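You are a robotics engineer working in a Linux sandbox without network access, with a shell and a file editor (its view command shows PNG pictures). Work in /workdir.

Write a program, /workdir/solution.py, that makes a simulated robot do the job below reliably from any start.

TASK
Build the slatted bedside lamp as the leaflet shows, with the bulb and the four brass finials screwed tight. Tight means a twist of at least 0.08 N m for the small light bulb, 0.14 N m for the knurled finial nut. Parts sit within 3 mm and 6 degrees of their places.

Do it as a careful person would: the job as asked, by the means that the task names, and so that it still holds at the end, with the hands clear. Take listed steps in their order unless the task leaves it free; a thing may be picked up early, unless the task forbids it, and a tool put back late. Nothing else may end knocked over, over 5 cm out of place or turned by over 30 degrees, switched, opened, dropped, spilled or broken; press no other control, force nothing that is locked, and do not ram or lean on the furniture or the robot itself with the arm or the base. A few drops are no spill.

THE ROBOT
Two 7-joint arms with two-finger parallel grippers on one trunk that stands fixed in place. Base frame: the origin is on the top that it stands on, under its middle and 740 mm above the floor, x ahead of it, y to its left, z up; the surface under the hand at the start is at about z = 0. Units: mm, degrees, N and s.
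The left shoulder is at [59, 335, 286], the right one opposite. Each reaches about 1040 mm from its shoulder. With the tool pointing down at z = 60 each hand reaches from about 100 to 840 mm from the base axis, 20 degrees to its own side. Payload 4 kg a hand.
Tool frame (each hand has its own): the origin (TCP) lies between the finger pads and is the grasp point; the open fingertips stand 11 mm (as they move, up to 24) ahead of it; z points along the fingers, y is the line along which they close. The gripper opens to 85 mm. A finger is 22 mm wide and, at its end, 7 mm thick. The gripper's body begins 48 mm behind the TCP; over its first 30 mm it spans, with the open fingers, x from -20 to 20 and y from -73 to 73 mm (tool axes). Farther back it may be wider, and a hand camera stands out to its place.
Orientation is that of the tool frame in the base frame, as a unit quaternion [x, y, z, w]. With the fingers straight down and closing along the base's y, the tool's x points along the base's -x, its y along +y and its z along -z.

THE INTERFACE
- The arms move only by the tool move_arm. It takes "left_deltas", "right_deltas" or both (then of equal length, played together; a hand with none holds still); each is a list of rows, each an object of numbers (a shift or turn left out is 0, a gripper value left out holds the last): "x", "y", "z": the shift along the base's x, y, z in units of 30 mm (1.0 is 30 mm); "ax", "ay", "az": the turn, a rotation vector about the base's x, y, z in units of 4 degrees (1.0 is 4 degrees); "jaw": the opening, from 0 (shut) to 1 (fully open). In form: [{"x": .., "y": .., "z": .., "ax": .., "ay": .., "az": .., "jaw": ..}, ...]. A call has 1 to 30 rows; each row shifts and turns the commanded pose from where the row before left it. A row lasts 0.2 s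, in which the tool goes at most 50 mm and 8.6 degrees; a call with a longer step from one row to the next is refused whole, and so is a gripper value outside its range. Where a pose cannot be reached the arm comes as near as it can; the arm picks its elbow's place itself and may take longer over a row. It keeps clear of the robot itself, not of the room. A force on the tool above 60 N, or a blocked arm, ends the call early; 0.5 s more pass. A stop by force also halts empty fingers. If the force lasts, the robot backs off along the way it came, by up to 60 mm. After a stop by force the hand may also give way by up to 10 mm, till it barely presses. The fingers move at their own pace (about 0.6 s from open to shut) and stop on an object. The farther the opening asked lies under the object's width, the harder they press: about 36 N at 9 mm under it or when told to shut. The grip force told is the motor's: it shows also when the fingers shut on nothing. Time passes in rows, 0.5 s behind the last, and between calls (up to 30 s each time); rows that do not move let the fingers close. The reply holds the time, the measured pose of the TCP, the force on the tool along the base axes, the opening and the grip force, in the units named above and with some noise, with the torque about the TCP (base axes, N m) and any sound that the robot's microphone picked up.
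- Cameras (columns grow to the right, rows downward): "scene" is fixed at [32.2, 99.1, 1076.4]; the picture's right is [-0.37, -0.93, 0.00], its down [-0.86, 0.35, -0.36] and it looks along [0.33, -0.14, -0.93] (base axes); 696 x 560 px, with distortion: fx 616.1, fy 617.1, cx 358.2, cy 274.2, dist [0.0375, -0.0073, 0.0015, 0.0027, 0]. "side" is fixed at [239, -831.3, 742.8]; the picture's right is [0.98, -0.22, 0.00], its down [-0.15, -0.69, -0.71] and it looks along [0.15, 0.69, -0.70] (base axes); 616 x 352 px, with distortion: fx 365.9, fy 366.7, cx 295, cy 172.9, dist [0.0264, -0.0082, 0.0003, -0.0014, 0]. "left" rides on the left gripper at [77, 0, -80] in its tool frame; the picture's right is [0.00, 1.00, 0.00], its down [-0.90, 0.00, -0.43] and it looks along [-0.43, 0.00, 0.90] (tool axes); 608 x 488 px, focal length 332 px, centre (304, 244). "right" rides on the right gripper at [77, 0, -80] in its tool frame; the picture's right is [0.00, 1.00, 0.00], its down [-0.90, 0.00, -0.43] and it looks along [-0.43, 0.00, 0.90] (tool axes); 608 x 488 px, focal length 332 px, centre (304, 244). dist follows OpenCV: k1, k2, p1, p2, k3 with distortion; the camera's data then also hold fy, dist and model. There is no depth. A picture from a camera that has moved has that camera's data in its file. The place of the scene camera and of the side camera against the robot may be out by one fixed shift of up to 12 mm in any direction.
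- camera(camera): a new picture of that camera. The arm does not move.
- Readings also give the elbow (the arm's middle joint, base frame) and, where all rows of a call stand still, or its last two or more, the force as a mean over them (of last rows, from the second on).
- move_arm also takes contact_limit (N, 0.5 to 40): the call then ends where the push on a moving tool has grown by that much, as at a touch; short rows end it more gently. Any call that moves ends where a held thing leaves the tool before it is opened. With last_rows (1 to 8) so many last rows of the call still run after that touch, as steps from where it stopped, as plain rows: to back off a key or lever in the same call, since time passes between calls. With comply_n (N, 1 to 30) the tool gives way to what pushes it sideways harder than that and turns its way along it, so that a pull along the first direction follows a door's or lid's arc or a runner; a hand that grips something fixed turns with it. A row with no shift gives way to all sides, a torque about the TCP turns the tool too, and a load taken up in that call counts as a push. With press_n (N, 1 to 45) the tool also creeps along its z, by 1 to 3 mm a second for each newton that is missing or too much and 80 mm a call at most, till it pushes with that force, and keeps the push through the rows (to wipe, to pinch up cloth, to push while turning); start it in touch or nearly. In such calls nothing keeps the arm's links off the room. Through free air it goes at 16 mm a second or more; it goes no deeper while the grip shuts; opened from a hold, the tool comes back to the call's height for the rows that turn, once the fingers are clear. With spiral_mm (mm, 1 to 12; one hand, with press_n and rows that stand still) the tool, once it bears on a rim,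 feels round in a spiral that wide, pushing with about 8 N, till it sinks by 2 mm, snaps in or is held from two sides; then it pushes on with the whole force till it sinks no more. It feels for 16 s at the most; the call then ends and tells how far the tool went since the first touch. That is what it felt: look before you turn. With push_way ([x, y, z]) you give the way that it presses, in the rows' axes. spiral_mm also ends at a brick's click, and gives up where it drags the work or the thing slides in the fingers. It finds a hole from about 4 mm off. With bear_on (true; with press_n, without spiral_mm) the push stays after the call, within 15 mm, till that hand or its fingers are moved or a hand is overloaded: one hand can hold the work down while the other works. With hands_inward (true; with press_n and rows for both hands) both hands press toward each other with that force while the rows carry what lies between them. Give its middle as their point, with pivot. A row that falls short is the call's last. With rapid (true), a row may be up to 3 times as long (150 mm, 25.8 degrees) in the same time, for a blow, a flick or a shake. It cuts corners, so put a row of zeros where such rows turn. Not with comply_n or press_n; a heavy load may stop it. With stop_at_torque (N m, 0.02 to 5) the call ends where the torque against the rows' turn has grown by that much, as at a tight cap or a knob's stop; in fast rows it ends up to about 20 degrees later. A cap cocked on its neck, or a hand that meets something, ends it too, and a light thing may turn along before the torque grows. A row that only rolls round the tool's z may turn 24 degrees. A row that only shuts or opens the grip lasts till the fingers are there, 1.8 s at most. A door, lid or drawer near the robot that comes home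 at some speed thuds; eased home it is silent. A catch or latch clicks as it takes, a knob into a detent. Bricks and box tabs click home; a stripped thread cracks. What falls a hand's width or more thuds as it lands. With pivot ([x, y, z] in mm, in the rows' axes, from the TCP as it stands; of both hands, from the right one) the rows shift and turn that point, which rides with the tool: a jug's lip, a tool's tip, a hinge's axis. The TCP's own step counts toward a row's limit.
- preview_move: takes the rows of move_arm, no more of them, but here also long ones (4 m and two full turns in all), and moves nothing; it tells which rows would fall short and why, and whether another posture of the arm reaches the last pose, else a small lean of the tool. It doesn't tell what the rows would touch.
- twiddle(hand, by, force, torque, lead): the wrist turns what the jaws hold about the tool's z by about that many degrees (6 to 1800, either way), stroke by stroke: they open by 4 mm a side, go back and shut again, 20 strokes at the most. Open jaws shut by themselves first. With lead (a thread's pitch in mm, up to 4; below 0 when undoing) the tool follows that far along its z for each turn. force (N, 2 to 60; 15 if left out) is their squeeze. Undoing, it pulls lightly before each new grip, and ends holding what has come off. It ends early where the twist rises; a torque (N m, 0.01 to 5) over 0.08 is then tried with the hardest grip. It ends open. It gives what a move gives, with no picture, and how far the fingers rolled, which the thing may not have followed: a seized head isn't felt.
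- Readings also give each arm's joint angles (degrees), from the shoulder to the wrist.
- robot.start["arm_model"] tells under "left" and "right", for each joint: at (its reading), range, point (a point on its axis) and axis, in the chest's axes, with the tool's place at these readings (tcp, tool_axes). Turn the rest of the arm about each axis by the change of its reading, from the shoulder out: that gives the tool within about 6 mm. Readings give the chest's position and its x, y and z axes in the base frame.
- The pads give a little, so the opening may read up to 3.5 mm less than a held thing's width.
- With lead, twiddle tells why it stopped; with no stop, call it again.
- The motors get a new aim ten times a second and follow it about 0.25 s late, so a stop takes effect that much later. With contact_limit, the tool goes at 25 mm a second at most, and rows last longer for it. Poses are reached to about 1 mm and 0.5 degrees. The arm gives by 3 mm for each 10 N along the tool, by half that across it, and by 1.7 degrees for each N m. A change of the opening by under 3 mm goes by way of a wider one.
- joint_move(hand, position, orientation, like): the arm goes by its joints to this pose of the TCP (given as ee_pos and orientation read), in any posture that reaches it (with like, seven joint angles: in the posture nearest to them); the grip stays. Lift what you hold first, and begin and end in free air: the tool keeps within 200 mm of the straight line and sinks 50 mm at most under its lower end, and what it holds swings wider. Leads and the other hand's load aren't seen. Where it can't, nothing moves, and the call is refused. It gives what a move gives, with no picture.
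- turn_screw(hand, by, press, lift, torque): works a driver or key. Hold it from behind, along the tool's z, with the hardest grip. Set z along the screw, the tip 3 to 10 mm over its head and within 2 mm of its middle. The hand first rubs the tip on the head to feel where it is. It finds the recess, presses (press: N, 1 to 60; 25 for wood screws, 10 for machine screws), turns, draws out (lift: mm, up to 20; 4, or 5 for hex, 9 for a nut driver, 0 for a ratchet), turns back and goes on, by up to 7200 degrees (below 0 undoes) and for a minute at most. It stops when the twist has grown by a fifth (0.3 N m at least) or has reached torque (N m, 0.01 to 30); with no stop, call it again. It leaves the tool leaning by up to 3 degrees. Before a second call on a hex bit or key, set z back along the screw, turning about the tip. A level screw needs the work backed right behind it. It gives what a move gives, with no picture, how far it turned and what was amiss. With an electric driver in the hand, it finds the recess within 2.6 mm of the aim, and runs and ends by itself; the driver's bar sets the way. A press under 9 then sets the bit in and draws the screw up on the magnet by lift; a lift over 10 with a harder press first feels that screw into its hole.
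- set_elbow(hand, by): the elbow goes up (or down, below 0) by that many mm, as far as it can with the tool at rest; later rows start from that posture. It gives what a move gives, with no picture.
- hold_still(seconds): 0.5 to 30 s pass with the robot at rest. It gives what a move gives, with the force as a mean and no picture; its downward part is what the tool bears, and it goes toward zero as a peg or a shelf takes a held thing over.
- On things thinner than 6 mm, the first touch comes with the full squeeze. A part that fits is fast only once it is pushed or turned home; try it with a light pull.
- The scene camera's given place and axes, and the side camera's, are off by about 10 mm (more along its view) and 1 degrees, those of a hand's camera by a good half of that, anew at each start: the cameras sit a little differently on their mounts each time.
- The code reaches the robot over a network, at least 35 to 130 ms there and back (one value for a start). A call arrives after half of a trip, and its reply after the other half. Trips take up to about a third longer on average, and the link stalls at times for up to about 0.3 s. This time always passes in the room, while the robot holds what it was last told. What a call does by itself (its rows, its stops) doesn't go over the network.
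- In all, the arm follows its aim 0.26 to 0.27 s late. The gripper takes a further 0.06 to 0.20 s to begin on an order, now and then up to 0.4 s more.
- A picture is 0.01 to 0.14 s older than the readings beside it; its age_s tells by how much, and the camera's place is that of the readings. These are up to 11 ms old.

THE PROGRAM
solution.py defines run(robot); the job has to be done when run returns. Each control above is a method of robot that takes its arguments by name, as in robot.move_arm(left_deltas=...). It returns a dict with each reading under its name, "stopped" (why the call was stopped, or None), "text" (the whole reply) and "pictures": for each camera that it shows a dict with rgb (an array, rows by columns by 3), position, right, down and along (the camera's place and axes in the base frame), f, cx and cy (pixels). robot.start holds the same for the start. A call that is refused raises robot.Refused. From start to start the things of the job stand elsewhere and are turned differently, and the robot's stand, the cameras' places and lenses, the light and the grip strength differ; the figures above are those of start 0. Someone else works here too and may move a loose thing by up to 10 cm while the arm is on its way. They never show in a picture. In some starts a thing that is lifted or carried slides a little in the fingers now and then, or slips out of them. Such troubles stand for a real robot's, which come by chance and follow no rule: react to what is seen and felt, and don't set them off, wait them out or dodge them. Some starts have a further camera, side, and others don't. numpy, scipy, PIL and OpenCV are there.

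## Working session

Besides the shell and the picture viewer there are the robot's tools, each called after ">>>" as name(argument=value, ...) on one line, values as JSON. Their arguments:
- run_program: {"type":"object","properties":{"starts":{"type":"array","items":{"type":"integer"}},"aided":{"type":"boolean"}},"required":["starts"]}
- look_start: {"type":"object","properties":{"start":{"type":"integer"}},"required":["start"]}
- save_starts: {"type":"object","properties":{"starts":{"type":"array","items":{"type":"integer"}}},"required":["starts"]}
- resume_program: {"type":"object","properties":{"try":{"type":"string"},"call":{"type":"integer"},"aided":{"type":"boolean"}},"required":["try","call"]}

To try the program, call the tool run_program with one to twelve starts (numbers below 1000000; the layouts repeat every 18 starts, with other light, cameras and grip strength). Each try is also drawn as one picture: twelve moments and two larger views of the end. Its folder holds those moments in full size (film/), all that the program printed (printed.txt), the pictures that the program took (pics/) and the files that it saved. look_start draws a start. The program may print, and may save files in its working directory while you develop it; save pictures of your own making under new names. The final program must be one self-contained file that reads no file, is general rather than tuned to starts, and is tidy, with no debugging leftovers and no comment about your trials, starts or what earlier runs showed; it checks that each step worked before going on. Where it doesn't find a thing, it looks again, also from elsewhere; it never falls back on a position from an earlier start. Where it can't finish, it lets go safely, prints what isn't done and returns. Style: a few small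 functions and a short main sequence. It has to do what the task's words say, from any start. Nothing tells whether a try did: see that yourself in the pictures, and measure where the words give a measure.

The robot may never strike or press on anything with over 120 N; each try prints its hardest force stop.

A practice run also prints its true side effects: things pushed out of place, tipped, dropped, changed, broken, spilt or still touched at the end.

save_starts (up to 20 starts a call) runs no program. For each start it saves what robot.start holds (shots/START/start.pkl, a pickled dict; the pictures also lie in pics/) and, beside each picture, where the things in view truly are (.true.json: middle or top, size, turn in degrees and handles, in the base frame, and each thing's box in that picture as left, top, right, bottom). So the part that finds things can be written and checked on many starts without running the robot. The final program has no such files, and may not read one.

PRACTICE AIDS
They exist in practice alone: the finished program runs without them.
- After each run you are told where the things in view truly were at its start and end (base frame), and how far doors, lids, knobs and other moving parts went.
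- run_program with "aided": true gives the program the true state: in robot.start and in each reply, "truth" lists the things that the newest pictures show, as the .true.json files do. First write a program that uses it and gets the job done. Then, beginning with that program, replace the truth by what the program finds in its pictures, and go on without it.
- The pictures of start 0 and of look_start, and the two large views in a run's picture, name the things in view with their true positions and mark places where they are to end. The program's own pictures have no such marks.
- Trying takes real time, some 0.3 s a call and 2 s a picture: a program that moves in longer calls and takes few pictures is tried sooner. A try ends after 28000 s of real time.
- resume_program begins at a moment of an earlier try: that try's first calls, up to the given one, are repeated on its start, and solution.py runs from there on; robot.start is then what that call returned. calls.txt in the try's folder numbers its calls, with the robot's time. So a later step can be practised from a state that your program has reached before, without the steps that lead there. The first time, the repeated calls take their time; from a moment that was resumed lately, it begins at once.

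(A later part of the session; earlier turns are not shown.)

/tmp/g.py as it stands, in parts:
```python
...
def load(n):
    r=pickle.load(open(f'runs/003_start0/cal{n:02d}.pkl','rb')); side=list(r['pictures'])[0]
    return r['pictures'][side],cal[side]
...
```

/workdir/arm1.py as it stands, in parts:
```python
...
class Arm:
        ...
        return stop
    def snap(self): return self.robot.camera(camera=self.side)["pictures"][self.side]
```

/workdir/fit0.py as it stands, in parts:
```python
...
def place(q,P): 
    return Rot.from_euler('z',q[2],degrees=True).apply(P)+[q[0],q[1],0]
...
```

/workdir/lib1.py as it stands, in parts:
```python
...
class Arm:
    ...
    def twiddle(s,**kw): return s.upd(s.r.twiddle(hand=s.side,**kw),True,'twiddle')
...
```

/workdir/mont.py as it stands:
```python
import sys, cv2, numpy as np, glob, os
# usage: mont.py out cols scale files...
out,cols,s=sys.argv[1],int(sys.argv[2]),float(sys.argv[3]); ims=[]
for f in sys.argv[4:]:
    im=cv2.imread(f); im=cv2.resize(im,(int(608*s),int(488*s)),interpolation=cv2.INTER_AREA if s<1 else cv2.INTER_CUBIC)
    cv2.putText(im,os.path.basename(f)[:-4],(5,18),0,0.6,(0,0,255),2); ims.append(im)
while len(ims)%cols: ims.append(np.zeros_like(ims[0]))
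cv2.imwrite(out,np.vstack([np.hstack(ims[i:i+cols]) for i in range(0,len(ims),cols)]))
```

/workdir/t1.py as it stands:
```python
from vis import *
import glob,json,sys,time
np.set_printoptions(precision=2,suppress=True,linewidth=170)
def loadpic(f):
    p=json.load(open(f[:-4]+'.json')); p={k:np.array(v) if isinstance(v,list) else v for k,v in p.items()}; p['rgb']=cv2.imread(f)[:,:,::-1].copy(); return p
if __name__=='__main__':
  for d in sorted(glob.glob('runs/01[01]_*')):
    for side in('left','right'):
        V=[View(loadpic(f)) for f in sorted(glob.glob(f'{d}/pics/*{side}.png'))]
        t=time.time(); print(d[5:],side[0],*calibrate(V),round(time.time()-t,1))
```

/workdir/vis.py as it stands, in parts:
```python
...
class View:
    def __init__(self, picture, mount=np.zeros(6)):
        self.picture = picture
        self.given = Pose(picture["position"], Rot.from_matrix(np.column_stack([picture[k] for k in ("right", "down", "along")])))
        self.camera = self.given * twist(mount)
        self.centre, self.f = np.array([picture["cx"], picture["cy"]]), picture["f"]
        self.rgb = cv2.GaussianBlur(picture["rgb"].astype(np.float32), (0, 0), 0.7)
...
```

```bash
cd /workdir && cat > lamp.py <<'EOF'
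"""Builds the slatted bedside lamp.  Units: mm, degrees, N."""
import itertools
from dataclasses import dataclass

import cv2
import numpy as np
from scipy.optimize import least_squares
from scipy.spatial.transform import Rotation as Rot


class Trouble(Exception):
    """A step did not go as it should."""


def log(*a):
    pass

# ---------------------------------------------------------------- geometry

def wrap(angle, period=360):
    return (angle + period / 2) % period - period / 2


def norm(v):
    return np.linalg.norm(v, axis=-1)


def bearing(v):
    return np.degrees(np.arctan2(v[1], v[0]))


def spin(yaw):
    return Rot.from_euler("z", yaw, degrees=True)


def down(yaw, pitch=0):
    """The tool pointing down; a negative pitch raises its camera's side."""
    return spin(yaw) * Rot.from_euler("y", 180 - pitch, degrees=True)


class Pose:
    """A rigid motion: call it on points, chain it with *."""

    def __init__(self, pos=(0, 0, 0), rot=Rot.identity()):
        self.pos, self.rot = np.array(pos, float), rot

    def __call__(self, points):
        return self.rot.apply(np.array(points, float)) + self.pos

    def __mul__(self, other):
        return Pose(self(other.pos), self.rot * other.rot)

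    def inv(self):
        return Pose(-self.rot.inv().apply(self.pos), self.rot.inv())

    def at(self, z):
        return Pose([*self.pos[:2], z], self.rot)

    @property
    def yaw(self):
        return bearing(self.rot.apply([0, 1, 0])) - 90


def twist(v):
    return Pose(v[:3], Rot.from_rotvec(v[3:], degrees=True))


# ---------------------------------------------------------------- the things, as convex solids

def box(x, y, z0, z1):
    return np.array(list(itertools.product((-x, x), (-y, y), (z0, z1))), float)


def turned(*profile):
    """A solid of revolution from (radius, height) pairs."""
    angles = np.linspace(0, 2 * np.pi, 32, endpoint=False)
    return np.array([(r * np.cos(a), r * np.sin(a), z) for r, z in profile for a in angles])


def dome(radius, z, height, start=0):
    return [(radius * np.cos(a), z + height * np.sin(a)) for a in np.radians(np.arange(start, 90, 10))]


BASE_TOP, SLAT_HEIGHT, ROD_TOP = 30, 22, 150.3
RODS = np.array([[56, 56, 0], [-56, 56, 0], [-56, -56, 0], [56, -56, 0]], float)
SHAPES = {
    "walnut": [box(75, 8, 0, 21.5)],
    "maple": [box(75, 8, 0, 21.5)],
    "nut": [turned((9, 0), (10.8, 2.7), (10.8, 12.5), *dome(10.6, 12, 10))],
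    "bulb": [turned(*dome(22.5, 55.5, 22.5, -80)), turned((4, 0), (7, 4), (7, 20))],
    "sleeve": [turned((29, 0), (29, 104))],
    "block": [box(25, 25, 0, 24)],
    "base": [box(82, 82, 28.6, 28.6)] + [turned((3, 30), (3, 149.3), (2.1, ROD_TOP)) + rod for rod in RODS],
    "leaflet": [box(80 - 5 * i, 210, 0, 17.5 * (i + 1)) + [80 + 5 * i, 0, 0] for i in range(15)],
    "robot": [box(60, 50, 0, 900) + [10, 0, 0]] + [turned((50, 0), (50, 900)) + [60, y, 0] for y in (-330, 330)],
}
SLATS = ("walnut", "maple")


@dataclass(frozen=True)
class Grip:
    height: float   # of the pads' contact above the part's foot
    ahead: float    # of that contact before the TCP
    width: float
    opening: float
    squeeze: float  # the opening asked for while holding


GRIPS = {
    "walnut": Grip(14, 16, 16, 30, 0),
    "maple": Grip(14, 16, 16, 30, 0),
    "nut": Grip(10, 17.5, 22, 36, 0),
    "bulb": Grip(55.5, -3, 45, 62, 39),
    "sleeve": Grip(88, 12, 58, 76, 50),
}


@dataclass(eq=False)
class Thing:
    kind: str
    pose: Pose
    quality: float = 0

    def solids(self):
        return [self.pose(solid) for solid in SHAPES[self.kind]]


def hand_points(gap):
    """Points that fill the gripper, its camera and the wrist, in the tool's frame."""
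    h = gap / 2
    boxes = [(-11, 11, h, h + 8, 8, 24), (-11, 11, h, h + 14, -13, 8), (-14, 14, h, h + 31, -30, -13),
             (-20, 20, h, h + 40, -50, -30), (-20, 20, 0, 62 + h / 4, -90, -50), (-36, 36, 0, 30, -130, -55),
             (40, 108, 0, 26, -110, -70), (-47, 85, 0, 47, -190, -140), (-47, 47, 0, 47, -320, -190)]
    points = np.vstack([list(itertools.product(*(np.linspace(a, b, 2 + int((b - a) / (5 - limits[5] / 10 if limits[5] < -60 else 6))) for a, b in np.reshape(limits, (3, 2)))))
                        for limits in boxes])
    return np.vstack([points, points * [1, -1, 1]])


# ---------------------------------------------------------------- seeing

class View:
    """A hand camera's picture; mount is the error of the camera's given place."""

    def __init__(self, picture, mount):
        axes = np.column_stack([picture[key] for key in ("right", "down", "along")])
        self.given = Pose(picture["position"], Rot.from_matrix(axes))
        self.camera = self.given * twist(mount)
        self.centre, self.f = np.array([picture["cx"], picture["cy"]]), picture["f"]
        self.rgb = cv2.GaussianBlur(picture["rgb"].astype(np.float32), (0, 0), 0.7)

    def project(self, points):
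        q = self.camera.inv()(points)
        return q[:, :2] / np.maximum(q[:, 2:], 1) * self.f + self.centre

    def hit(self, pixels, z):
        """Where the rays of some pixels meet the level z."""
        pixels = np.reshape(pixels, (-1, 2))
        rays = self.camera.rot.apply(np.c_[(pixels - self.centre) / self.f, np.ones(len(pixels))])
        return self.camera.pos + rays * (z - self.camera.pos[2]) / np.minimum(rays[:, 2:], -1e-3)

    def shows(self, pixels, last_row=483):
        return ((pixels > 4) & (pixels < [2 * self.centre[0] - 5, last_row])).all(-1)


def sample(image, pixels):
    pixels = pixels.reshape(-1, *pixels.shape[-2:]).astype(np.float32)
    return cv2.remap(image, pixels, None, cv2.INTER_CUBIC, borderMode=cv2.BORDER_REPLICATE)


def colours(view):
    """Masks of the materials, judged against the grey table."""
    log = np.log(view.rgb + 8)
    image = np.dstack([log[..., 1], log[..., 0] - log[..., 1], log[..., 1] - log[..., 2]])
    pixels = image[:280:3, ::3].reshape(-1, 3)
    grey = pixels[(pixels[:, 0] > 4.3) & (norm(pixels[:, 1:] - [-0.05, 0]) < 0.15)]
    light, red, yellow = np.moveaxis(image - np.median(grey if len(grey) else pixels, 0), 2, 0)
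    return {"brass": yellow > 0.5, "white": (light > 0.22) & (yellow < 0.13),
            "oak": (light > 0.1) & (yellow > 0.13) & (red > 0.05),
            "brown": (red > 0.17) & (light < 0.05) & (yellow < 0.45)}


def holes(view):
    """The middles of the dark spots that are about as big as a slat's hole."""
    grey = view.rgb.mean(2)
    size = int(14 * view.f / (view.camera.pos[2] - SLAT_HEIGHT)) | 1
    disc = cv2.getStructuringElement(cv2.MORPH_ELLIPSE, (size, size))
    dark = 1 - grey / (5 + cv2.morphologyEx(grey, cv2.MORPH_CLOSE, disc))
    _, labels, stats, middles = cv2.connectedComponentsWithStats((dark > 0.3).astype(np.uint8))
    found = []
    for i, (x, y, w, h, area) in enumerate(stats):
        if area > max(5, 0.55 * w * h) and max(w, h) < min(size, 2.5 * min(w, h)) and min(x, y) > 1 and view.shows(middles[i]):
            window = np.s_[y - 1:y + h + 1, x - 1:x + w + 1]
            m = cv2.moments(np.clip(dark[window] - 0.15, 0, 0.4) * cv2.dilate(np.uint8(labels[window] == i), None))
            found.append((x - 1 + m["m10"] / m["m00"], y - 1 + m["m01"] / m["m00"]))
    return np.reshape(found, (-1, 2))


def hole_pairs(view, slack):
    """Pairs of holes, 112 mm apart, with a plain narrow strip between them."""
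    pixels = holes(view)
    points = view.hit(pixels, 21.5)
    for i, j in itertools.combinations(range(len(points)), 2):
        if abs(norm(points[i] - points[j]) - 112) < slack:
            line = np.linspace(points[i], points[j], 24)[3:-3]
            aside = np.cross(points[i] - points[j], [0, 0, 0.2])
            top, *sides = (np.log(sample(view.rgb, view.project(line + k * aside))[0].clip(0) + 10) for k in (0, 1, -1))
            if np.percentile(norm(top - np.median(top, 0)), 80) < 0.2 < min(np.median(norm(top - s)) for s in sides):
                yield pixels[[i, j]]


def calibrate(views):
    """The mount error with which the views of one camera agree on the slats' holes."""
    seen = [(view, pair) for view in views for pair in hole_pairs(view, 8)]

    def places(mount):
        for view in views:
            view.camera = view.given * twist(mount)
        return np.reshape([view.hit(pair, 21.5)[:, :2] for view, pair in seen], (-1, 2))

    def errors(mount, i, j):
        p = places(mount)
        return np.r_[(p[i] - p[j]).ravel(), norm(p[::2] - p[1::2]) - 112, mount / [50, 50, 50, 5, 5, 5]]

    mount = np.zeros(6)
    for gate in (30, 12, 3):
        ends = places(mount)
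        middles = np.repeat(ends[::2] + ends[1::2], 2, axis=0) / 2
        same = np.triu(np.maximum(norm(ends[:, None] - ends), norm(middles[:, None] - middles)) < gate, 1)
        mount = least_squares(errors, mount, loss="cauchy", f_scale=gate / 6, args=np.nonzero(same)).x
    log("mount", mount, same.sum(), np.median(np.abs(errors(mount, *np.nonzero(same)))))
    places(mount)
    return mount


def outline(view, solids, hiding=()):
    """Points along the visible silhouettes of some solids, with their normals in the picture."""
    everything = [*solids, *hiding]
    hulls = [solid[cv2.convexHull(np.float32(view.project(solid)), returnPoints=False).ravel()] for solid in everything]
    polygons = [np.float32(view.project(hull)) for hull in hulls]
    points, normals = [], []
    for hull, polygon in zip(hulls[:len(solids)], polygons):
        sides = np.roll(polygon, -1, 0) - polygon
        ends = np.r_[0, np.cumsum(norm(sides))]
        at = np.linspace(0, ends[-1], int(np.clip(ends[-1] / 4, 60, 400)), endpoint=False)
        side = sides[np.searchsorted(ends[:-1], at, "right") - 1]
        line = np.column_stack([np.interp(at, ends, np.r_[c, c[0]]) for c in hull.T])
        pixels = view.project(line)
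        keep = view.shows(pixels)
        for solid, other in zip(everything, polygons):
            if other is not polygon:
                for i in np.nonzero(keep & (line[:, 2] < solid[:, 2].max() - 1))[0]:
                    keep[i] = cv2.pointPolygonTest(other, tuple(pixels[i]), True) < -2
        points.append(line[keep])
        normals.append(side[keep, ::-1] * [1, -1] / norm(side[keep])[:, None])
    return np.vstack(points), np.vstack(normals)


def fit(view, solids, pose, reaches=(6, 3, 2), free=(0, 1, 5), hiding=()):
    """Moves solids along their free axes (x, y, z, then turns) onto the picture's edges.

    Gives the new pose and the share of the outline that lies on an edge."""
    for reach in reaches:
        points, normals = outline(view, [pose(s) for s in solids], [pose(s) for s in hiding])
        if len(points) < 20:
            return pose, 0
        pixels, offsets = view.project(points), np.arange(-reach - 1, reach + 1.1, 0.25)
        profile = sample(view.rgb, pixels[:, None] + offsets[:, None] * normals[:, None])
        contrast = norm(profile[:, 8:] - profile[:, :-8])
        best = contrast.argmax(1)
        edge = (contrast.max(1) > 15) & (best > 0) & (best < contrast.shape[1] - 1)
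        local, normals, axes = pose.inv()(points[edge]), normals[edge], np.eye(6)[list(free)]
        found = pixels[edge] + offsets[best[edge] + 4, None] * normals

        def misses(v):
            return ((view.project((pose * twist(v @ axes))(local)) - found) * normals).sum(1)

        change = least_squares(lambda v: np.r_[misses(v), v / 10], np.zeros(len(free)),
                               loss="cauchy", f_scale=reach / 4, ftol=1e-3).x
        score = (np.abs(misses(change)) < 1).sum() / len(points)
        pose = pose * twist(change @ axes)
    return pose, score


def patches(view, mask, z, least, most):
    """Poses of the mask's patches whose area on the level z is in a range."""
    mask = cv2.morphologyEx(np.uint8(mask), cv2.MORPH_OPEN, np.ones((3, 3)))
    for contour in cv2.findContours(mask, cv2.RETR_EXTERNAL, cv2.CHAIN_APPROX_SIMPLE)[0]:
        shape = np.float32(view.hit(contour, z)[:, :2])
        if least < cv2.contourArea(cv2.convexHull(shape)) < most:
            middle, _, yaw = cv2.minAreaRect(shape)
            yield Pose([*middle, 0], spin(yaw))


def share(view, mask, solid):
    """How much of a solid's silhouette the mask fills."""
    inside = cv2.fillConvexPoly(np.zeros(mask.shape, np.uint8), cv2.convexHull(np.int32(view.project(solid))), 1)
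    return mask[inside > 0].sum() / max(1, inside.sum())


def detect(view):
    """The things on the table in a view: kind, pose and how well the model fits."""
    masks = colours(view)
    for pair in hole_pairs(view, 2):
        a, b = view.hit(pair, 21.5)
        pose = Pose((a + b) / 2, spin(bearing(b - a))).at(0)
        for kind, colour in (("walnut", "brown"), ("maple", "white")):
            if share(view, masks[colour], pose(box(50, 6, 21.5, 21.5))) > 0.6:
                yield kind, pose, fit(view, SHAPES[kind], pose, (2,))[1]
    for kind, colour, *size in (("nut", "brass", 11, 200, 900), ("bulb", "white", 52, 700, 3000),
                                ("sleeve", "white", 60, 1200, 14000), ("block", "oak", 24, 1200, 4500),
                                ("base", "oak", 30, 12000, 45000)):
        for guess in patches(view, masks[colour], *size):
            pose, score = fit(view, SHAPES[kind], guess, (3, 2) if kind == "nut" else (14, 8, 4, 2))
            if share(view, masks[colour], pose(SHAPES[kind][0])) > 0.25:
                yield kind, pose, score


CELL = 3
GRID = np.stack(np.meshgrid(np.arange(-150, 850, CELL), np.arange(-900, 750, CELL), [0], indexing="ij"), -1)[:, :, 0]


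def find_leaflet(views):
    """The leaflet is the wide white area behind a straight foot."""
    white, seen = np.zeros((2, *GRID.shape[:2]), np.float32)
    for view in views:
        pixels = view.project(GRID.reshape(-1, 3)).reshape(*white.shape, 2)
        white += view.shows(pixels, 280) * sample(np.float32(colours(view)["white"]), pixels)
        seen += view.shows(pixels, 280)
    window, best = np.mgrid[-40:41, -80:81, :1].reshape(3, -1).T * CELL, (0, Pose([800, 0, 0]))
    for yaw in np.arange(-20, 21, 2):
        x, y, _ = spin(-yaw).apply(window).T
        kernel = np.where((x > 0) & (abs(y) < 205), 1.0, -1.0) * (x > -20) * (x < 50) * (abs(y) < 225)
        score = cv2.filter2D(white / (seen + 0.1), -1, kernel.reshape(81, 161))
        if score.max() > best[0]:
            best = score.max(), Pose(GRID.reshape(-1, 3)[score.argmax()], spin(yaw))
    return Thing("leaflet", best[1])


def along_grain(view, pose):
    """The base's pose with its x axis along the grain of the wood."""
    top = np.mgrid[-70:70:1.0, -70:70:1.0, 30:31].reshape(3, -1).T
    wood = sample(view.rgb[..., 2].copy(), view.project(pose(top)).reshape(140, 140, 2))
    along, across = (np.abs(np.diff(wood, axis=axis)).clip(0, 6).mean() for axis in (0, 1))
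    log("grain", along, across)
    return pose if along < across else pose * Pose(rot=spin(90))


class Clearance:
    """Tells how far points are, sideways, from whatever stands as high as they are."""

    def __init__(self, solids):
        height = np.zeros(GRID.shape[:2], np.float32)
        for solid in sorted(solids, key=lambda s: s[:, 2].max()):
            cells = np.int32(np.round((solid - GRID[0, 0])[:, 1::-1] / CELL))
            cv2.fillConvexPoly(height, cv2.convexHull(cells), solid[:, 2].max())
        self.layers = np.array([cv2.distanceTransform(np.uint8(height <= z), cv2.DIST_L2, 3) for z in range(0, 280, 6)])

    def __call__(self, points):
        cells = np.c_[(points[:, 2] - 3) // 6, np.round((points - GRID[0, 0])[:, :2] / CELL)]
        cells = np.clip(cells, 0, np.array(self.layers.shape) - 1).astype(int)
        return CELL * self.layers[tuple(cells.T)].min()


# ---------------------------------------------------------------- moving

CRUISE = 290  # the height at which the hands pass over everything
UPPER_ARM, FOREARM, HAND = 420.8, 314.4, 309.5


class Arm:
    def __init__(self, robot, side):
        self.robot, self.side, self.mount = robot, side, np.zeros(6)
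        self.sign = 1 if side == "left" else -1
        self.shoulder = np.add(robot.start["chest position"], [59, 335 * self.sign, 0])
        self.part = self.held = None  # the thing in the hand and its pose in the tool's frame
        self.read(robot.start)

    def read(self, reply):
        self.tool = Pose(reply[f"{self.side}_ee_pos"], Rot.from_quat(reply[f"{self.side}_orientation"]))
        self.gap, self.roll = reply[f"{self.side}_grip_width"], reply[f"{self.side}_joint angles"][6]
        return reply["stopped"]

    def look(self):
        return View(self.robot.camera(camera=self.side)["pictures"][self.side], self.mount)

    def posture(self, tool):
        """The wrist's distance from the shoulder and its bend and roll, with the elbow up."""
        wrist, (_, y, z) = tool([0, 0, -HAND]) - self.shoulder, tool.rot.as_matrix().T
        span = norm(wrist)
        slope = np.arcsin(wrist[2] / span) - np.arccos(np.clip((FOREARM ** 2 + span ** 2 - UPPER_ARM ** 2) / (2 * FOREARM * span), -1, 1))
        forearm = spin(bearing(wrist)).apply([np.cos(slope), 0, np.sin(slope)])
        hinge = np.cross(forearm, z)
        return span, np.degrees(np.arccos(forearm @ z)), wrap(180 + self.sign * bearing([hinge @ y, np.cross(hinge, y) @ z]))

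    def reaches(self, tool):
        """Whether the tool can get to a pose from the cruising height above it."""
        postures = (self.posture(tool.at(z)) for z in (tool.pos[2], tool.pos[2] + 60, CRUISE))
        return all(255 < span < 725 and bend < 112 and abs(roll) < 160 for span, bend, roll in postures)

    def play(self, steps, gap=None, **options):
        """Runs steps of (mm, degrees); a stop is a Trouble unless a touch was looked for."""
        rows = [dict(zip(("x", "y", "z", "ax", "ay", "az"), map(float, np.divide(s, [30, 30, 30, 4, 4, 4])))) for s in steps]
        if gap is not None:
            rows[0]["jaw"] = gap / 85
        for i in range(0, len(rows), 30):
            stop = self.read(self.robot.move_arm(**{f"{self.side}_deltas": rows[i:i + 30]}, **options))
            if stop and (not options or "left the tool" in stop):
                raise Trouble(stop)
            if stop:
                return stop

    def follow(self, path, **options):
        return self.play([np.r_[b.pos - a.pos, (b.rot * a.rot.inv()).as_rotvec(degrees=True)]
                          for a, b in zip(path, path[1:])], **options)

    def move(self, goal, step=45, **options):
        """Goes straight to a pose."""
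        change = np.r_[goal.pos - self.tool.pos, (goal.rot * self.tool.rot.inv()).as_rotvec(degrees=True)]
        count = int(max(norm(change[:3]) / step, norm(change[3:]) / 8)) + 1
        return self.play([change / count] * count, **options)

    def rise(self, z, step=45, **options):
        return self.move(self.tool.at(z), step, **options)

    def grip(self, gap):
        self.play([np.zeros(6)], gap)

    def travel(self, goal, gap=None):
        """Goes to a pose over everything, turning the way that the wrist's range allows."""
        if self.tool.pos[2] < CRUISE - 40:
            self.rise(CRUISE)
        start, above = self.tool, goal.at(max(goal.pos[2], CRUISE))
        a, b = start.pos - self.shoulder, above.pos - self.shoulder
        swing = bearing(b) - bearing(a)
        turn = swing + self.sign * (self.roll - self.posture(above)[2])
        turn += wrap(goal.yaw - start.yaw - turn)
        tilt, b = (spin(-turn) * goal.rot * start.rot.inv()).as_rotvec(), spin(-swing).apply(b)
        length = np.hypot(norm(b - a), np.radians(swing) * max(norm(a), norm(b)))
        count = int(max(length / 45, (abs(turn) + np.degrees(norm(tilt))) / 8)) + 1
        self.follow([Pose(self.shoulder + spin(swing * f).apply(a + (b - a) * f), spin(turn * f) * Rot.from_rotvec(tilt * f) * start.rot)
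                     for f in np.linspace(0, 1, count + 1)], gap=gap)
        if norm(self.tool.pos - above.pos) > 20:
            raise Trouble("the arm fell short")
        if goal.pos[2] < CRUISE:
            self.move(goal)

    def park(self):
        home = Pose([280, 600 * self.sign, 330], down(180 * self.sign))
        if norm(self.tool.pos - home.pos) > 30:
            self.travel(home)

    def foot(self):
        """The height of the held part's foot."""
        return (self.tool * self.held).pos[2]

    def lower(self, z, step=2):
        """Lowers the held part's foot to a height, or till it touches."""
        self.rise(self.tool.pos[2] + z - self.foot(), step, contact_limit=3)
        log("  lower", round(z, 1), round(self.foot(), 1))
        return self.foot()

    def release(self, gap):
        self.grip(gap)
        self.part = self.held = None


# ---------------------------------------------------------------- the table

SURVEY = [(400, 90, 310, 40, -5), (350, 280, 300, 80, 0), (270, 110, 330, 130, -15), (460, 200, 380, 170, -20),
          (320, 300, 290, 190, -5), (370, 250, 300, 280, -10), (330, 450, 360, 210, -15)]


class Table:
    """What is known of the loose things and of the lamp."""

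    def __init__(self, robot):
        self.arms = [Arm(robot, side) for side in ("left", "right")]
        self.things, self.fixed, self.lamp, self.built = [], [Thing("robot", Pose())], None, []

    def use(self, arm):
        """Gets the other arm out of the way."""
        self.arms[arm is self.arms[0]].park()

    def survey(self):
        views = []
        for arm in self.arms:
            own = []
            for x, y, z, yaw, pitch in SURVEY:
                arm.travel(Pose([x, y * arm.sign, z], down(yaw * arm.sign, pitch)), gap=85)
                own.append(arm.look())
            arm.park()
            if not arm.mount.any():
                arm.mount = calibrate(own)
            views += own
        self.things, self.fixed[1:] = [], [find_leaflet(views)]
        if self.lamp is None:
            view, pose, score = max(((view, pose, score * view.shows(view.project(pose(SHAPES["base"][0])), 300).mean() - view.camera.pos[2] / 2000) for view in views for kind, pose, score in detect(view) if kind == "base"), key=lambda found: found[2])
            self.lamp = along_grain(view, pose)
        for view in views:
            self.note(view)
        log("survey", self.lamp.pos, self.lamp.yaw, self.fixed[1].pose.pos, self.fixed[1].pose.yaw, " ".join(f"{t.kind[0]}{t.pose.pos[:2].round()}" for t in self.things))

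    def note(self, view):
        """Takes in what a view shows; gives the things seen in it."""
        seen = []
        for kind, pose, score in detect(view):
            x, y, _ = self.fixed[1].pose.inv()(pose.pos)
            on_leaflet, on_lamp = x > 0 and abs(y) < 210, abs(self.lamp.inv()(pose.pos)).max() < 85
            if score > 0.7 and kind != "base" and pose.pos[0] < 720 and not on_leaflet and not on_lamp:
                thing = next((t for t in self.things if t.kind == kind and norm(t.pose.pos - pose.pos) < 15), None)
                if thing is None:
                    self.things.append(thing := Thing(kind, pose))
                quality = score / norm(view.camera.pos - pose.pos)
                if quality > min(thing.quality, 1 / 300):
                    thing.pose, thing.quality = pose, quality
                seen.append(thing)
        return seen

    def lamp_solids(self):
        return [solid for part in self.built for solid in part.solids()]

    def clearance(self, without=None):
        return Clearance([s for thing in self.things + self.fixed if thing is not without for s in thing.solids()]
                         + [self.lamp(s) for s in SHAPES["base"] + self.lamp_solids()])

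    def measure_lamp(self, view):
        solids = SHAPES["base"] + self.lamp_solids()
        pose, score = fit(view, solids, self.lamp, (8, 4, 2))
        fine, s2 = fit(view, SHAPES["base"], pose, (2, 2), hiding=self.lamp_solids())
        log("  lamp", pose.pos[:2], round(pose.yaw, 2), round(score, 2), fine.pos[:2], round(fine.yaw, 2), round(s2, 2))
        if score < 0.45:
            raise Trouble("the lamp is not where it was")
        self.lamp = fine


# ---------------------------------------------------------------- picking up and putting down

def yaws(kind):
    """The turns that leave a part as it is."""
    return [Pose(rot=spin(yaw)) for yaw in range(0, 360, 180 if kind in SLATS else 15)]


def grasp(kind, offset=0, pitch=0):
    """The tool's pose in a part's frame."""
    grip = GRIPS[kind]
    return Pose([offset, 0, grip.height + 9 * abs(np.sin(np.radians(pitch)))], down(0, pitch)) * Pose([0, 0, -grip.ahead])


def hover(tool):
    """The pose from which a grasp is approached."""
    return Pose(tool([0, 0, -50]) + [0, 0, 50], tool.rot)


def lamp_view(table, yaw):
    return Pose(table.lamp.pos + spin(yaw).apply([25, 0, 265]), down(yaw))


def ways_to_place(table, arm, kind, seat):
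    """The poses of a seat, in the lamp's frame, at which an arm can work; the easiest first."""
    def tool(way):
        return (table.lamp * way * grasp(kind)).at(max(123, (way * grasp(kind)).pos[2]))
    ways = [seat * turn for turn in yaws(kind)]
    ways = [w for w in ways if arm.reaches(tool(w)) and arm.reaches(lamp_view(table, tool(w).yaw))]
    return sorted(ways, key=lambda w: abs(arm.posture(tool(w))[2] - arm.roll))


def plan_pick(table, kind, placers):
    """The safest way to take up a part; direct tells if it can go straight to the lamp."""
    points = hand_points(GRIPS[kind].opening)
    for thing in sorted((t for t in table.things if t.kind == kind), key=lambda t: norm(t.pose.pos - table.lamp.pos)):
        room, options = table.clearance(thing), []
        for arm, turn, offset, pitch in itertools.product(table.arms, yaws(kind), (0, -25, 25) if kind in SLATS else (0,), (0, -15, 15, -30, 30, -40, -50)):
            tool = thing.pose * turn * grasp(kind, offset, pitch)
            if arm.reaches(tool) and arm.reaches(hover(tool)):
                filled = np.vstack([tool(points), hover(tool)(points)])
                margin, direct = room(filled), pitch == 0 and arm in placers
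                if margin >= 3 and filled[:, 2].min() > 2:
                    cost = (60 * (not direct) + abs(pitch) + abs(offset) / 4 + 2000 / min(margin, 25) ** 2
                            + abs(arm.posture(tool)[2]) / 50 + norm(tool.pos - arm.shoulder) / 100)
                    options.append((cost, arm, tool, direct, (offset, pitch, margin)))
        if options:
            _, arm, tool, direct, info = min(options, key=lambda option: option[0])
            log("plan", kind, arm.side, thing.pose.pos[:2].round(), round(tool.yaw), direct, info)
            return thing, arm, tool, direct
    raise Trouble(f"no {kind} is in reach")


def pick(table, arm, thing, tool):
    """Takes up a part, after a close look; gives False if it has been moved."""
    grip, planned = GRIPS[thing.kind], thing.pose
    table.use(arm)
    arm.travel(hover(tool), gap=grip.opening)
    if thing not in table.note(arm.look()):
        log("  not seen")
        table.things.remove(thing)
        return False
    turn = wrap(thing.pose.yaw - planned.yaw, 180) if thing.kind in SLATS else 0
    log("  seen", thing.pose.pos - planned.pos, round(turn, 2))
    if norm(thing.pose.pos - planned.pos) > 5 or abs(turn) > 4:
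        return False
    tool = Pose(thing.pose.pos, spin(turn)) * Pose(-planned.pos) * tool
    for height in (45, 28):
        arm.move(tool * Pose([0, 0, -height]))
    if arm.move(tool, 5, contact_limit=8) or norm(arm.tool.pos - tool.pos) > 4:
        raise Trouble(f"the fingers did not get round the {thing.kind}")
    arm.grip(grip.squeeze)
    table.things.remove(thing)
    if abs(arm.gap - grip.width + 1) > 3.5:
        raise Trouble(f"the fingers missed the {thing.kind}")
    centred = arm.tool.inv()(thing.pose.pos) * [1, 0, 1]
    start = Pose(arm.tool(centred), spin(arm.tool.yaw)).at(0)
    view = arm.look()
    pose, score = fit(view, SHAPES[thing.kind], start, (4, 2, 2), (0, 1, 5) if thing.kind in SLATS else (0, 1))
    arm.part, arm.held = thing, arm.tool.inv() * pose
    p3, s3 = fit(view, SHAPES[thing.kind], pose, (6, 3, 2), (0, 2, 4)); d = pose.inv() * p3
    log("  held", arm.gap, centred, arm.held.pos, round(wrap(pose.yaw - start.yaw), 2), round(score, 2), "free", d.pos, d.rot.as_rotvec(degrees=True)[1].round(2), round(s3, 2))
    arm.move(hover(arm.tool), 20)
    return True


def set_aside(table, arm, takers):
    """Puts the held part on a free spot that one of the takers can pick it from."""
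    kind, room = arm.part.kind, table.clearance()
    points = np.vstack([arm.held.inv()(hand_points(GRIPS[kind].opening)), np.mgrid[-75:76:10, -8:9:8, :1].reshape(3, -1).T if kind in SLATS else SHAPES[kind][0]])
    spots = [Pose([x, y, 0], spin(yaw)) for x in range(150, 560, 30) for y in range(-450, 331, 30) for yaw in range(0, 360, 45)
             if room(np.array([[x, y, 0]])) > 35]
    spots.sort(key=lambda s: norm(s.pos - arm.tool.pos) / 20 + abs(arm.posture(s * arm.held.inv())[2]) / 30 - 2 * min(room(s(points)), 30))
    spot = next((s for s in spots if arm.reaches(s * arm.held.inv())
                 and any(t.reaches(s * grasp(kind)) and norm(s.pos - t.shoulder) > 410 for t in takers)), None)
    if spot is None:
        raise Trouble("no free spot on the table")
    log("  aside", spot.pos, spot.yaw, room(spot(points)))
    arm.travel(spot.at(15) * arm.held.inv())
    arm.lower(-3, 1.5)
    table.things.append(Thing(kind, (arm.tool * arm.held).at(0)))
    arm.release(GRIPS[kind].opening)
    arm.move(hover(arm.tool), 20)


def fetch(table, kind, seat):
    """Gives an arm that holds a part of this kind so that it can bring it to its seat."""
    placers = [arm for arm in table.arms if ways_to_place(table, arm, kind, seat)]
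    for _ in range(6):
        thing, arm, tool, direct = plan_pick(table, kind, placers)
        if pick(table, arm, thing, tool):
            if direct:
                return arm
            set_aside(table, arm, placers)
    raise Trouble(f"could not take up a {kind}")


# ---------------------------------------------------------------- assembling

def line_up(table, arm, seat, entry):
    """Looks at the lamp and the held part, then brings the part just above its way in."""
    way = ways_to_place(table, arm, arm.part.kind, seat)[0]
    arm.travel(lamp_view(table, (table.lamp * way).yaw))
    view = arm.look()
    table.measure_lamp(view)
    pose = arm.tool * arm.held
    p3, s3 = fit(view, SHAPES[arm.part.kind], pose, (12, 6, 3, 2), (0, 2, 4)); d = pose.inv() * p3
    log("  carried", arm.gap, d.pos, d.rot.as_rotvec(degrees=True)[1].round(2), round(s3, 2))
    goal = table.lamp * way
    arm.move(goal.at(arm.foot()) * arm.held.inv())
    for height in (20, 11, 6, 2.5):
        arm.move(goal.at(entry + height) * arm.held.inv())
    e = goal.inv() * arm.tool * arm.held
    log("  lined", e.pos[:2], e.rot.as_rotvec(degrees=True))
    return goal


def wiggle(arm, phase):
    """Shakes the held slat a little under a light push, so that the rods find its holes."""
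    t = np.arange(11.0)[:, None]
    path = np.sin(t * [1.1, 0.7, 0, 0, 0, 1.7] + phase) * [1.3, 1.3, 0, 0, 0, 0.5] * ((t > 0) & (t < 10))
    arm.play(np.diff(path, axis=0), press_n=4)


def thread_slat(table, arm, seat):
    goal = line_up(table, arm, seat, ROD_TOP)
    floor = max(seat.pos[2], 123 - arm.tool.pos[2] + arm.foot())  # lower down, the hand would meet the sleeve
    for attempt in range(7):
        if (arm.foot() < 131 or arm.lower(130) < 131.5) and arm.lower(floor - 1.5, 4) < floor + 1.5:
            return arm.release(24)
        arm.move(goal.at(arm.foot()) * arm.held.inv())
        wiggle(arm, attempt)
    raise Trouble("the slat does not go down the rods")


def insert(table, arm, seat, entry, depth):
    """Brings a round part down to where it rests in or on its counterpart."""
    line_up(table, arm, seat, entry)
    if arm.lower(depth - 4) > depth + 2:
        arm.play([np.zeros(6)] * 3, press_n=5, spiral_mm=3)
        log("  spiral", arm.foot())
    if abs(arm.foot() - depth) > 3:
        raise Trouble(f"the {arm.part.kind} does not go in")


def screw(arm, lead, torque):
    arm.play([np.zeros(6)] * 3, press_n=5)
    turned = 0
    for _ in range(3):
        reply = arm.robot.twiddle(hand=arm.side, by=1800, force=15, lead=lead, torque=torque)
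        stop = arm.read(reply)
        log("  twiddle", stop, reply.get("fingers rolled"), round(arm.foot(), 1), arm.gap, reply.get("sound"))
        if stop:
            break
    else:
        raise Trouble("the thread does not get tight")


def mount(table, kind, seat):
    arm = fetch(table, kind, seat)
    if kind in SLATS:
        thread_slat(table, arm, seat)
    elif kind == "sleeve":
        insert(table, arm, seat, 36, 30)
        arm.release(68)
    else:
        insert(table, arm, seat, *{"bulb": (56, 47), "nut": (ROD_TOP, 146)}[kind])
        screw(arm, *{"bulb": (2.8, 0.12), "nut": (1, 0.19)}[kind])
        arm.release(GRIPS[kind].opening)
    arm.rise(265)
    arm.move(lamp_view(table, arm.tool.yaw))
    view = arm.look()
    others = table.lamp_solids()
    table.built.append(Thing(kind, seat))
    table.measure_lamp(view)
    pose = table.lamp * seat
    p, s = fit(view, SHAPES[kind], pose, (3, 2), hiding=[seat.inv()(o) for o in others])
    log("  check", (pose.inv() * p).pos, round(s, 2))


def steps():
    """The parts in the leaflet's order, each with its seat in the lamp's frame."""
    yield "bulb", Pose([0, 0, 39])
    yield "sleeve", Pose([0, 0, BASE_TOP])
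    for layer, side in itertools.product(range(5), (-56, 56)):
        yield SLATS[layer % 2], Pose(rot=spin(90 * layer)) * Pose([0, side, BASE_TOP + layer * SLAT_HEIGHT])
    for rod in RODS:
        yield "nut", Pose(rod).at(BASE_TOP + 5 * SLAT_HEIGHT)


def run(robot):
    table = Table(robot)
    table.survey()
    for kind, seat in steps():
        mount(table, kind, seat)
    for arm in table.arms:
        arm.park()
EOF
cat > t8.py <<'EOF'
import lamp, glob, pickle, time, sys
from lamp import *
from t1 import loadpic
np.set_printoptions(precision=2,suppress=True,linewidth=200)
lamp.log=print
class Fake:
    def __init__(s,d):
        s.start=pickle.load(open('shots/0/start.pkl','rb')); s.p={k:[loadpic(f) for f in sorted(glob.glob(f'{d}/pics/*{k}.png'))][1:] for k in('left','right')}
    def camera(s,camera): return {'pictures':{camera:s.p[camera].pop(0)}}
Arm.travel=lambda *a,**k:None
for d in sorted(glob.glob('runs/011_*')):
    print(d); T=Table(Fake(d)); t0=time.time(); T.survey(); t1=time.time()
    lamp.log=lambda *a:(print('   ',*a) if not a[-2] or a[-1][2]<10 else None)
    for kind,seat in steps():
        pl=[a for a in T.arms if ways_to_place(T,a,kind,seat)]
        try: th=plan_pick(T,kind,pl)[0]; T.things.remove(th)
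        except Trouble as e: print('   !!',e)
        T.built.append(Thing(kind,seat))
    lamp.log=lambda *a:print(*a) if a[0]!='survey' else print(*a[:-1],len(a[-1].split(']'))-1)
    print(round(t1-t0,1),round(time.time()-t1,1))
EOF
python t8.py 2>&1 | grep -v mount
```

```text
runs/011_start10
grain 2.309014 1.5915407
survey [ 394.78 -101.31    0.  ] -180.68632509542113 [579. 132.   0.] -2.0 w[329.  35.] w[219. 276.] w[369. 261.] w[452. 164.] n[158. 182.] n[423. 275.] w[ 206. -139.] w[226.  84.] n[435.  57.] m[ 603. -207.] b[527. -37.] m[ 560. -352.] s[ 364. -259.] b[ 473. -339.] m[ 272. -550.] n[ 516. -104.] m[ 253. -351.]
    plan maple right [ 253. -351.] -159 False (0, 15, np.float32(98.2737))
7.1 2.5
runs/011_start12
grain 1.8033171 3.0040276
survey [ 268.35 -139.03    0.  ] 89.88043896761721 [561. 162.   0.] 2.0 17
    plan maple right [ 204. -399.] -190 False (-25, 15, np.float32(114.70531))
   !! no walnut is in reach
7.3 3.1
runs/011_start14
grain 2.770719 1.7612543
survey [382.42  38.68   0.  ] -187.85704367650072 [585. 309.   0.] 2.0 16
    plan maple right [ 410. -162.] -83 True (25, 0, np.float32(9.8379))
   !! no nut is in reach
7.9 2.5
runs/011_start17
grain 3.0105968 1.8554834
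survey [ 357.86 -283.08    0.  ] -181.26035010316417 [573. -30.   0.] 0.0 17
    plan maple right [ 257. -410.] -181 False (25, 15, np.float32(19.6758))
    plan maple right [ 144. -510.] -214 False (0, 15, np.float32(116.64334))
    plan walnut left [446. 206.] -236 False (0, 0, np.float32(88.815))
7.3 2.6
runs/011_start21
grain 1.7784197 2.156986
survey [ 279.4  -148.07    0.  ] 10.566747711263332 [582. 120.   0.] 0.0 17
    plan maple right [ 188. -463.] -187 False (0, 15, np.float32(101.454636))
   !! no maple is in reach
7.8 2.8
runs/011_start27
grain 3.0983202 1.8415636
survey [ 295.4  -103.12    0.  ] -246.72909334243997 [579. 153.   0.] -2.0 17
    plan maple right [ 254. -299.] -184 False (0, 15, np.float32(14.325001))
    plan maple right [ 273. -354.] -175 False (0, 15, np.float32(34.38))
    plan walnut left [215. 427.] -86 False (0, 30, np.float32(86.26592))
6.6 2.4
runs/011_start6
grain 1.866269 2.9030707
survey [ 367.98 -228.34    0.  ] 0.9378486699553719 [585.  27.   0.] 0.0 17
    plan walnut left [ 187. -250.] -134 False (0, 0, np.float32(30.7566))
6.0 2.3
runs/011_start7
grain 1.7573259 3.0383217
survey [339.16 -97.86   0.  ] 86.40921243954858 [528. 180.   0.] 0.0 16
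    plan bulb left [ 148. -270.] -145 True (0, 0, np.float32(8.2158))
    plan walnut left [473. -23.] -255 True (-25, 0, np.float32(8.595))
    plan maple right [ 282. -304.] -208 False (0, 15, np.float32(57.300003))
    plan walnut right [53. 86.] 2 False (25, -50, np.float32(11.0808))
    plan nut left [289. 369.] -172 False (0, 15, np.float32(115.84293))
    plan nut right [149. 336.] -204 False (0, 15, np.float32(14.325001))
   !! no nut is in reach
7.2 2.0
```

```bash
cd /workdir && sed -i "s/print('   !!',e)/print('   !!',e,len(T.built),[(t.kind,t.pose.pos[:2].round(),round(t.pose.yaw)) for t in T.things if t.kind==kind])/" t8.py && python t8.py 2>&1 | grep -E '!!|runs' ; python mont.py v/a.png 4 0.75 $(ls runs/011_start7/pics/*left.png | tail -7) $(ls runs/011_start14/pics/*left.png| tail -5)
```

```text
runs/011_start10
runs/011_start12
   !! no walnut is in reach 11 [('walnut', array([329., -27.]), -4)]
runs/011_start14
   !! no nut is in reach 15 []
runs/011_start17
runs/011_start21
   !! no maple is in reach 9 [('maple', array([ 243., -270.]), -178)]
runs/011_start27
runs/011_start6
runs/011_start7
   !! no nut is in reach 15 []
```

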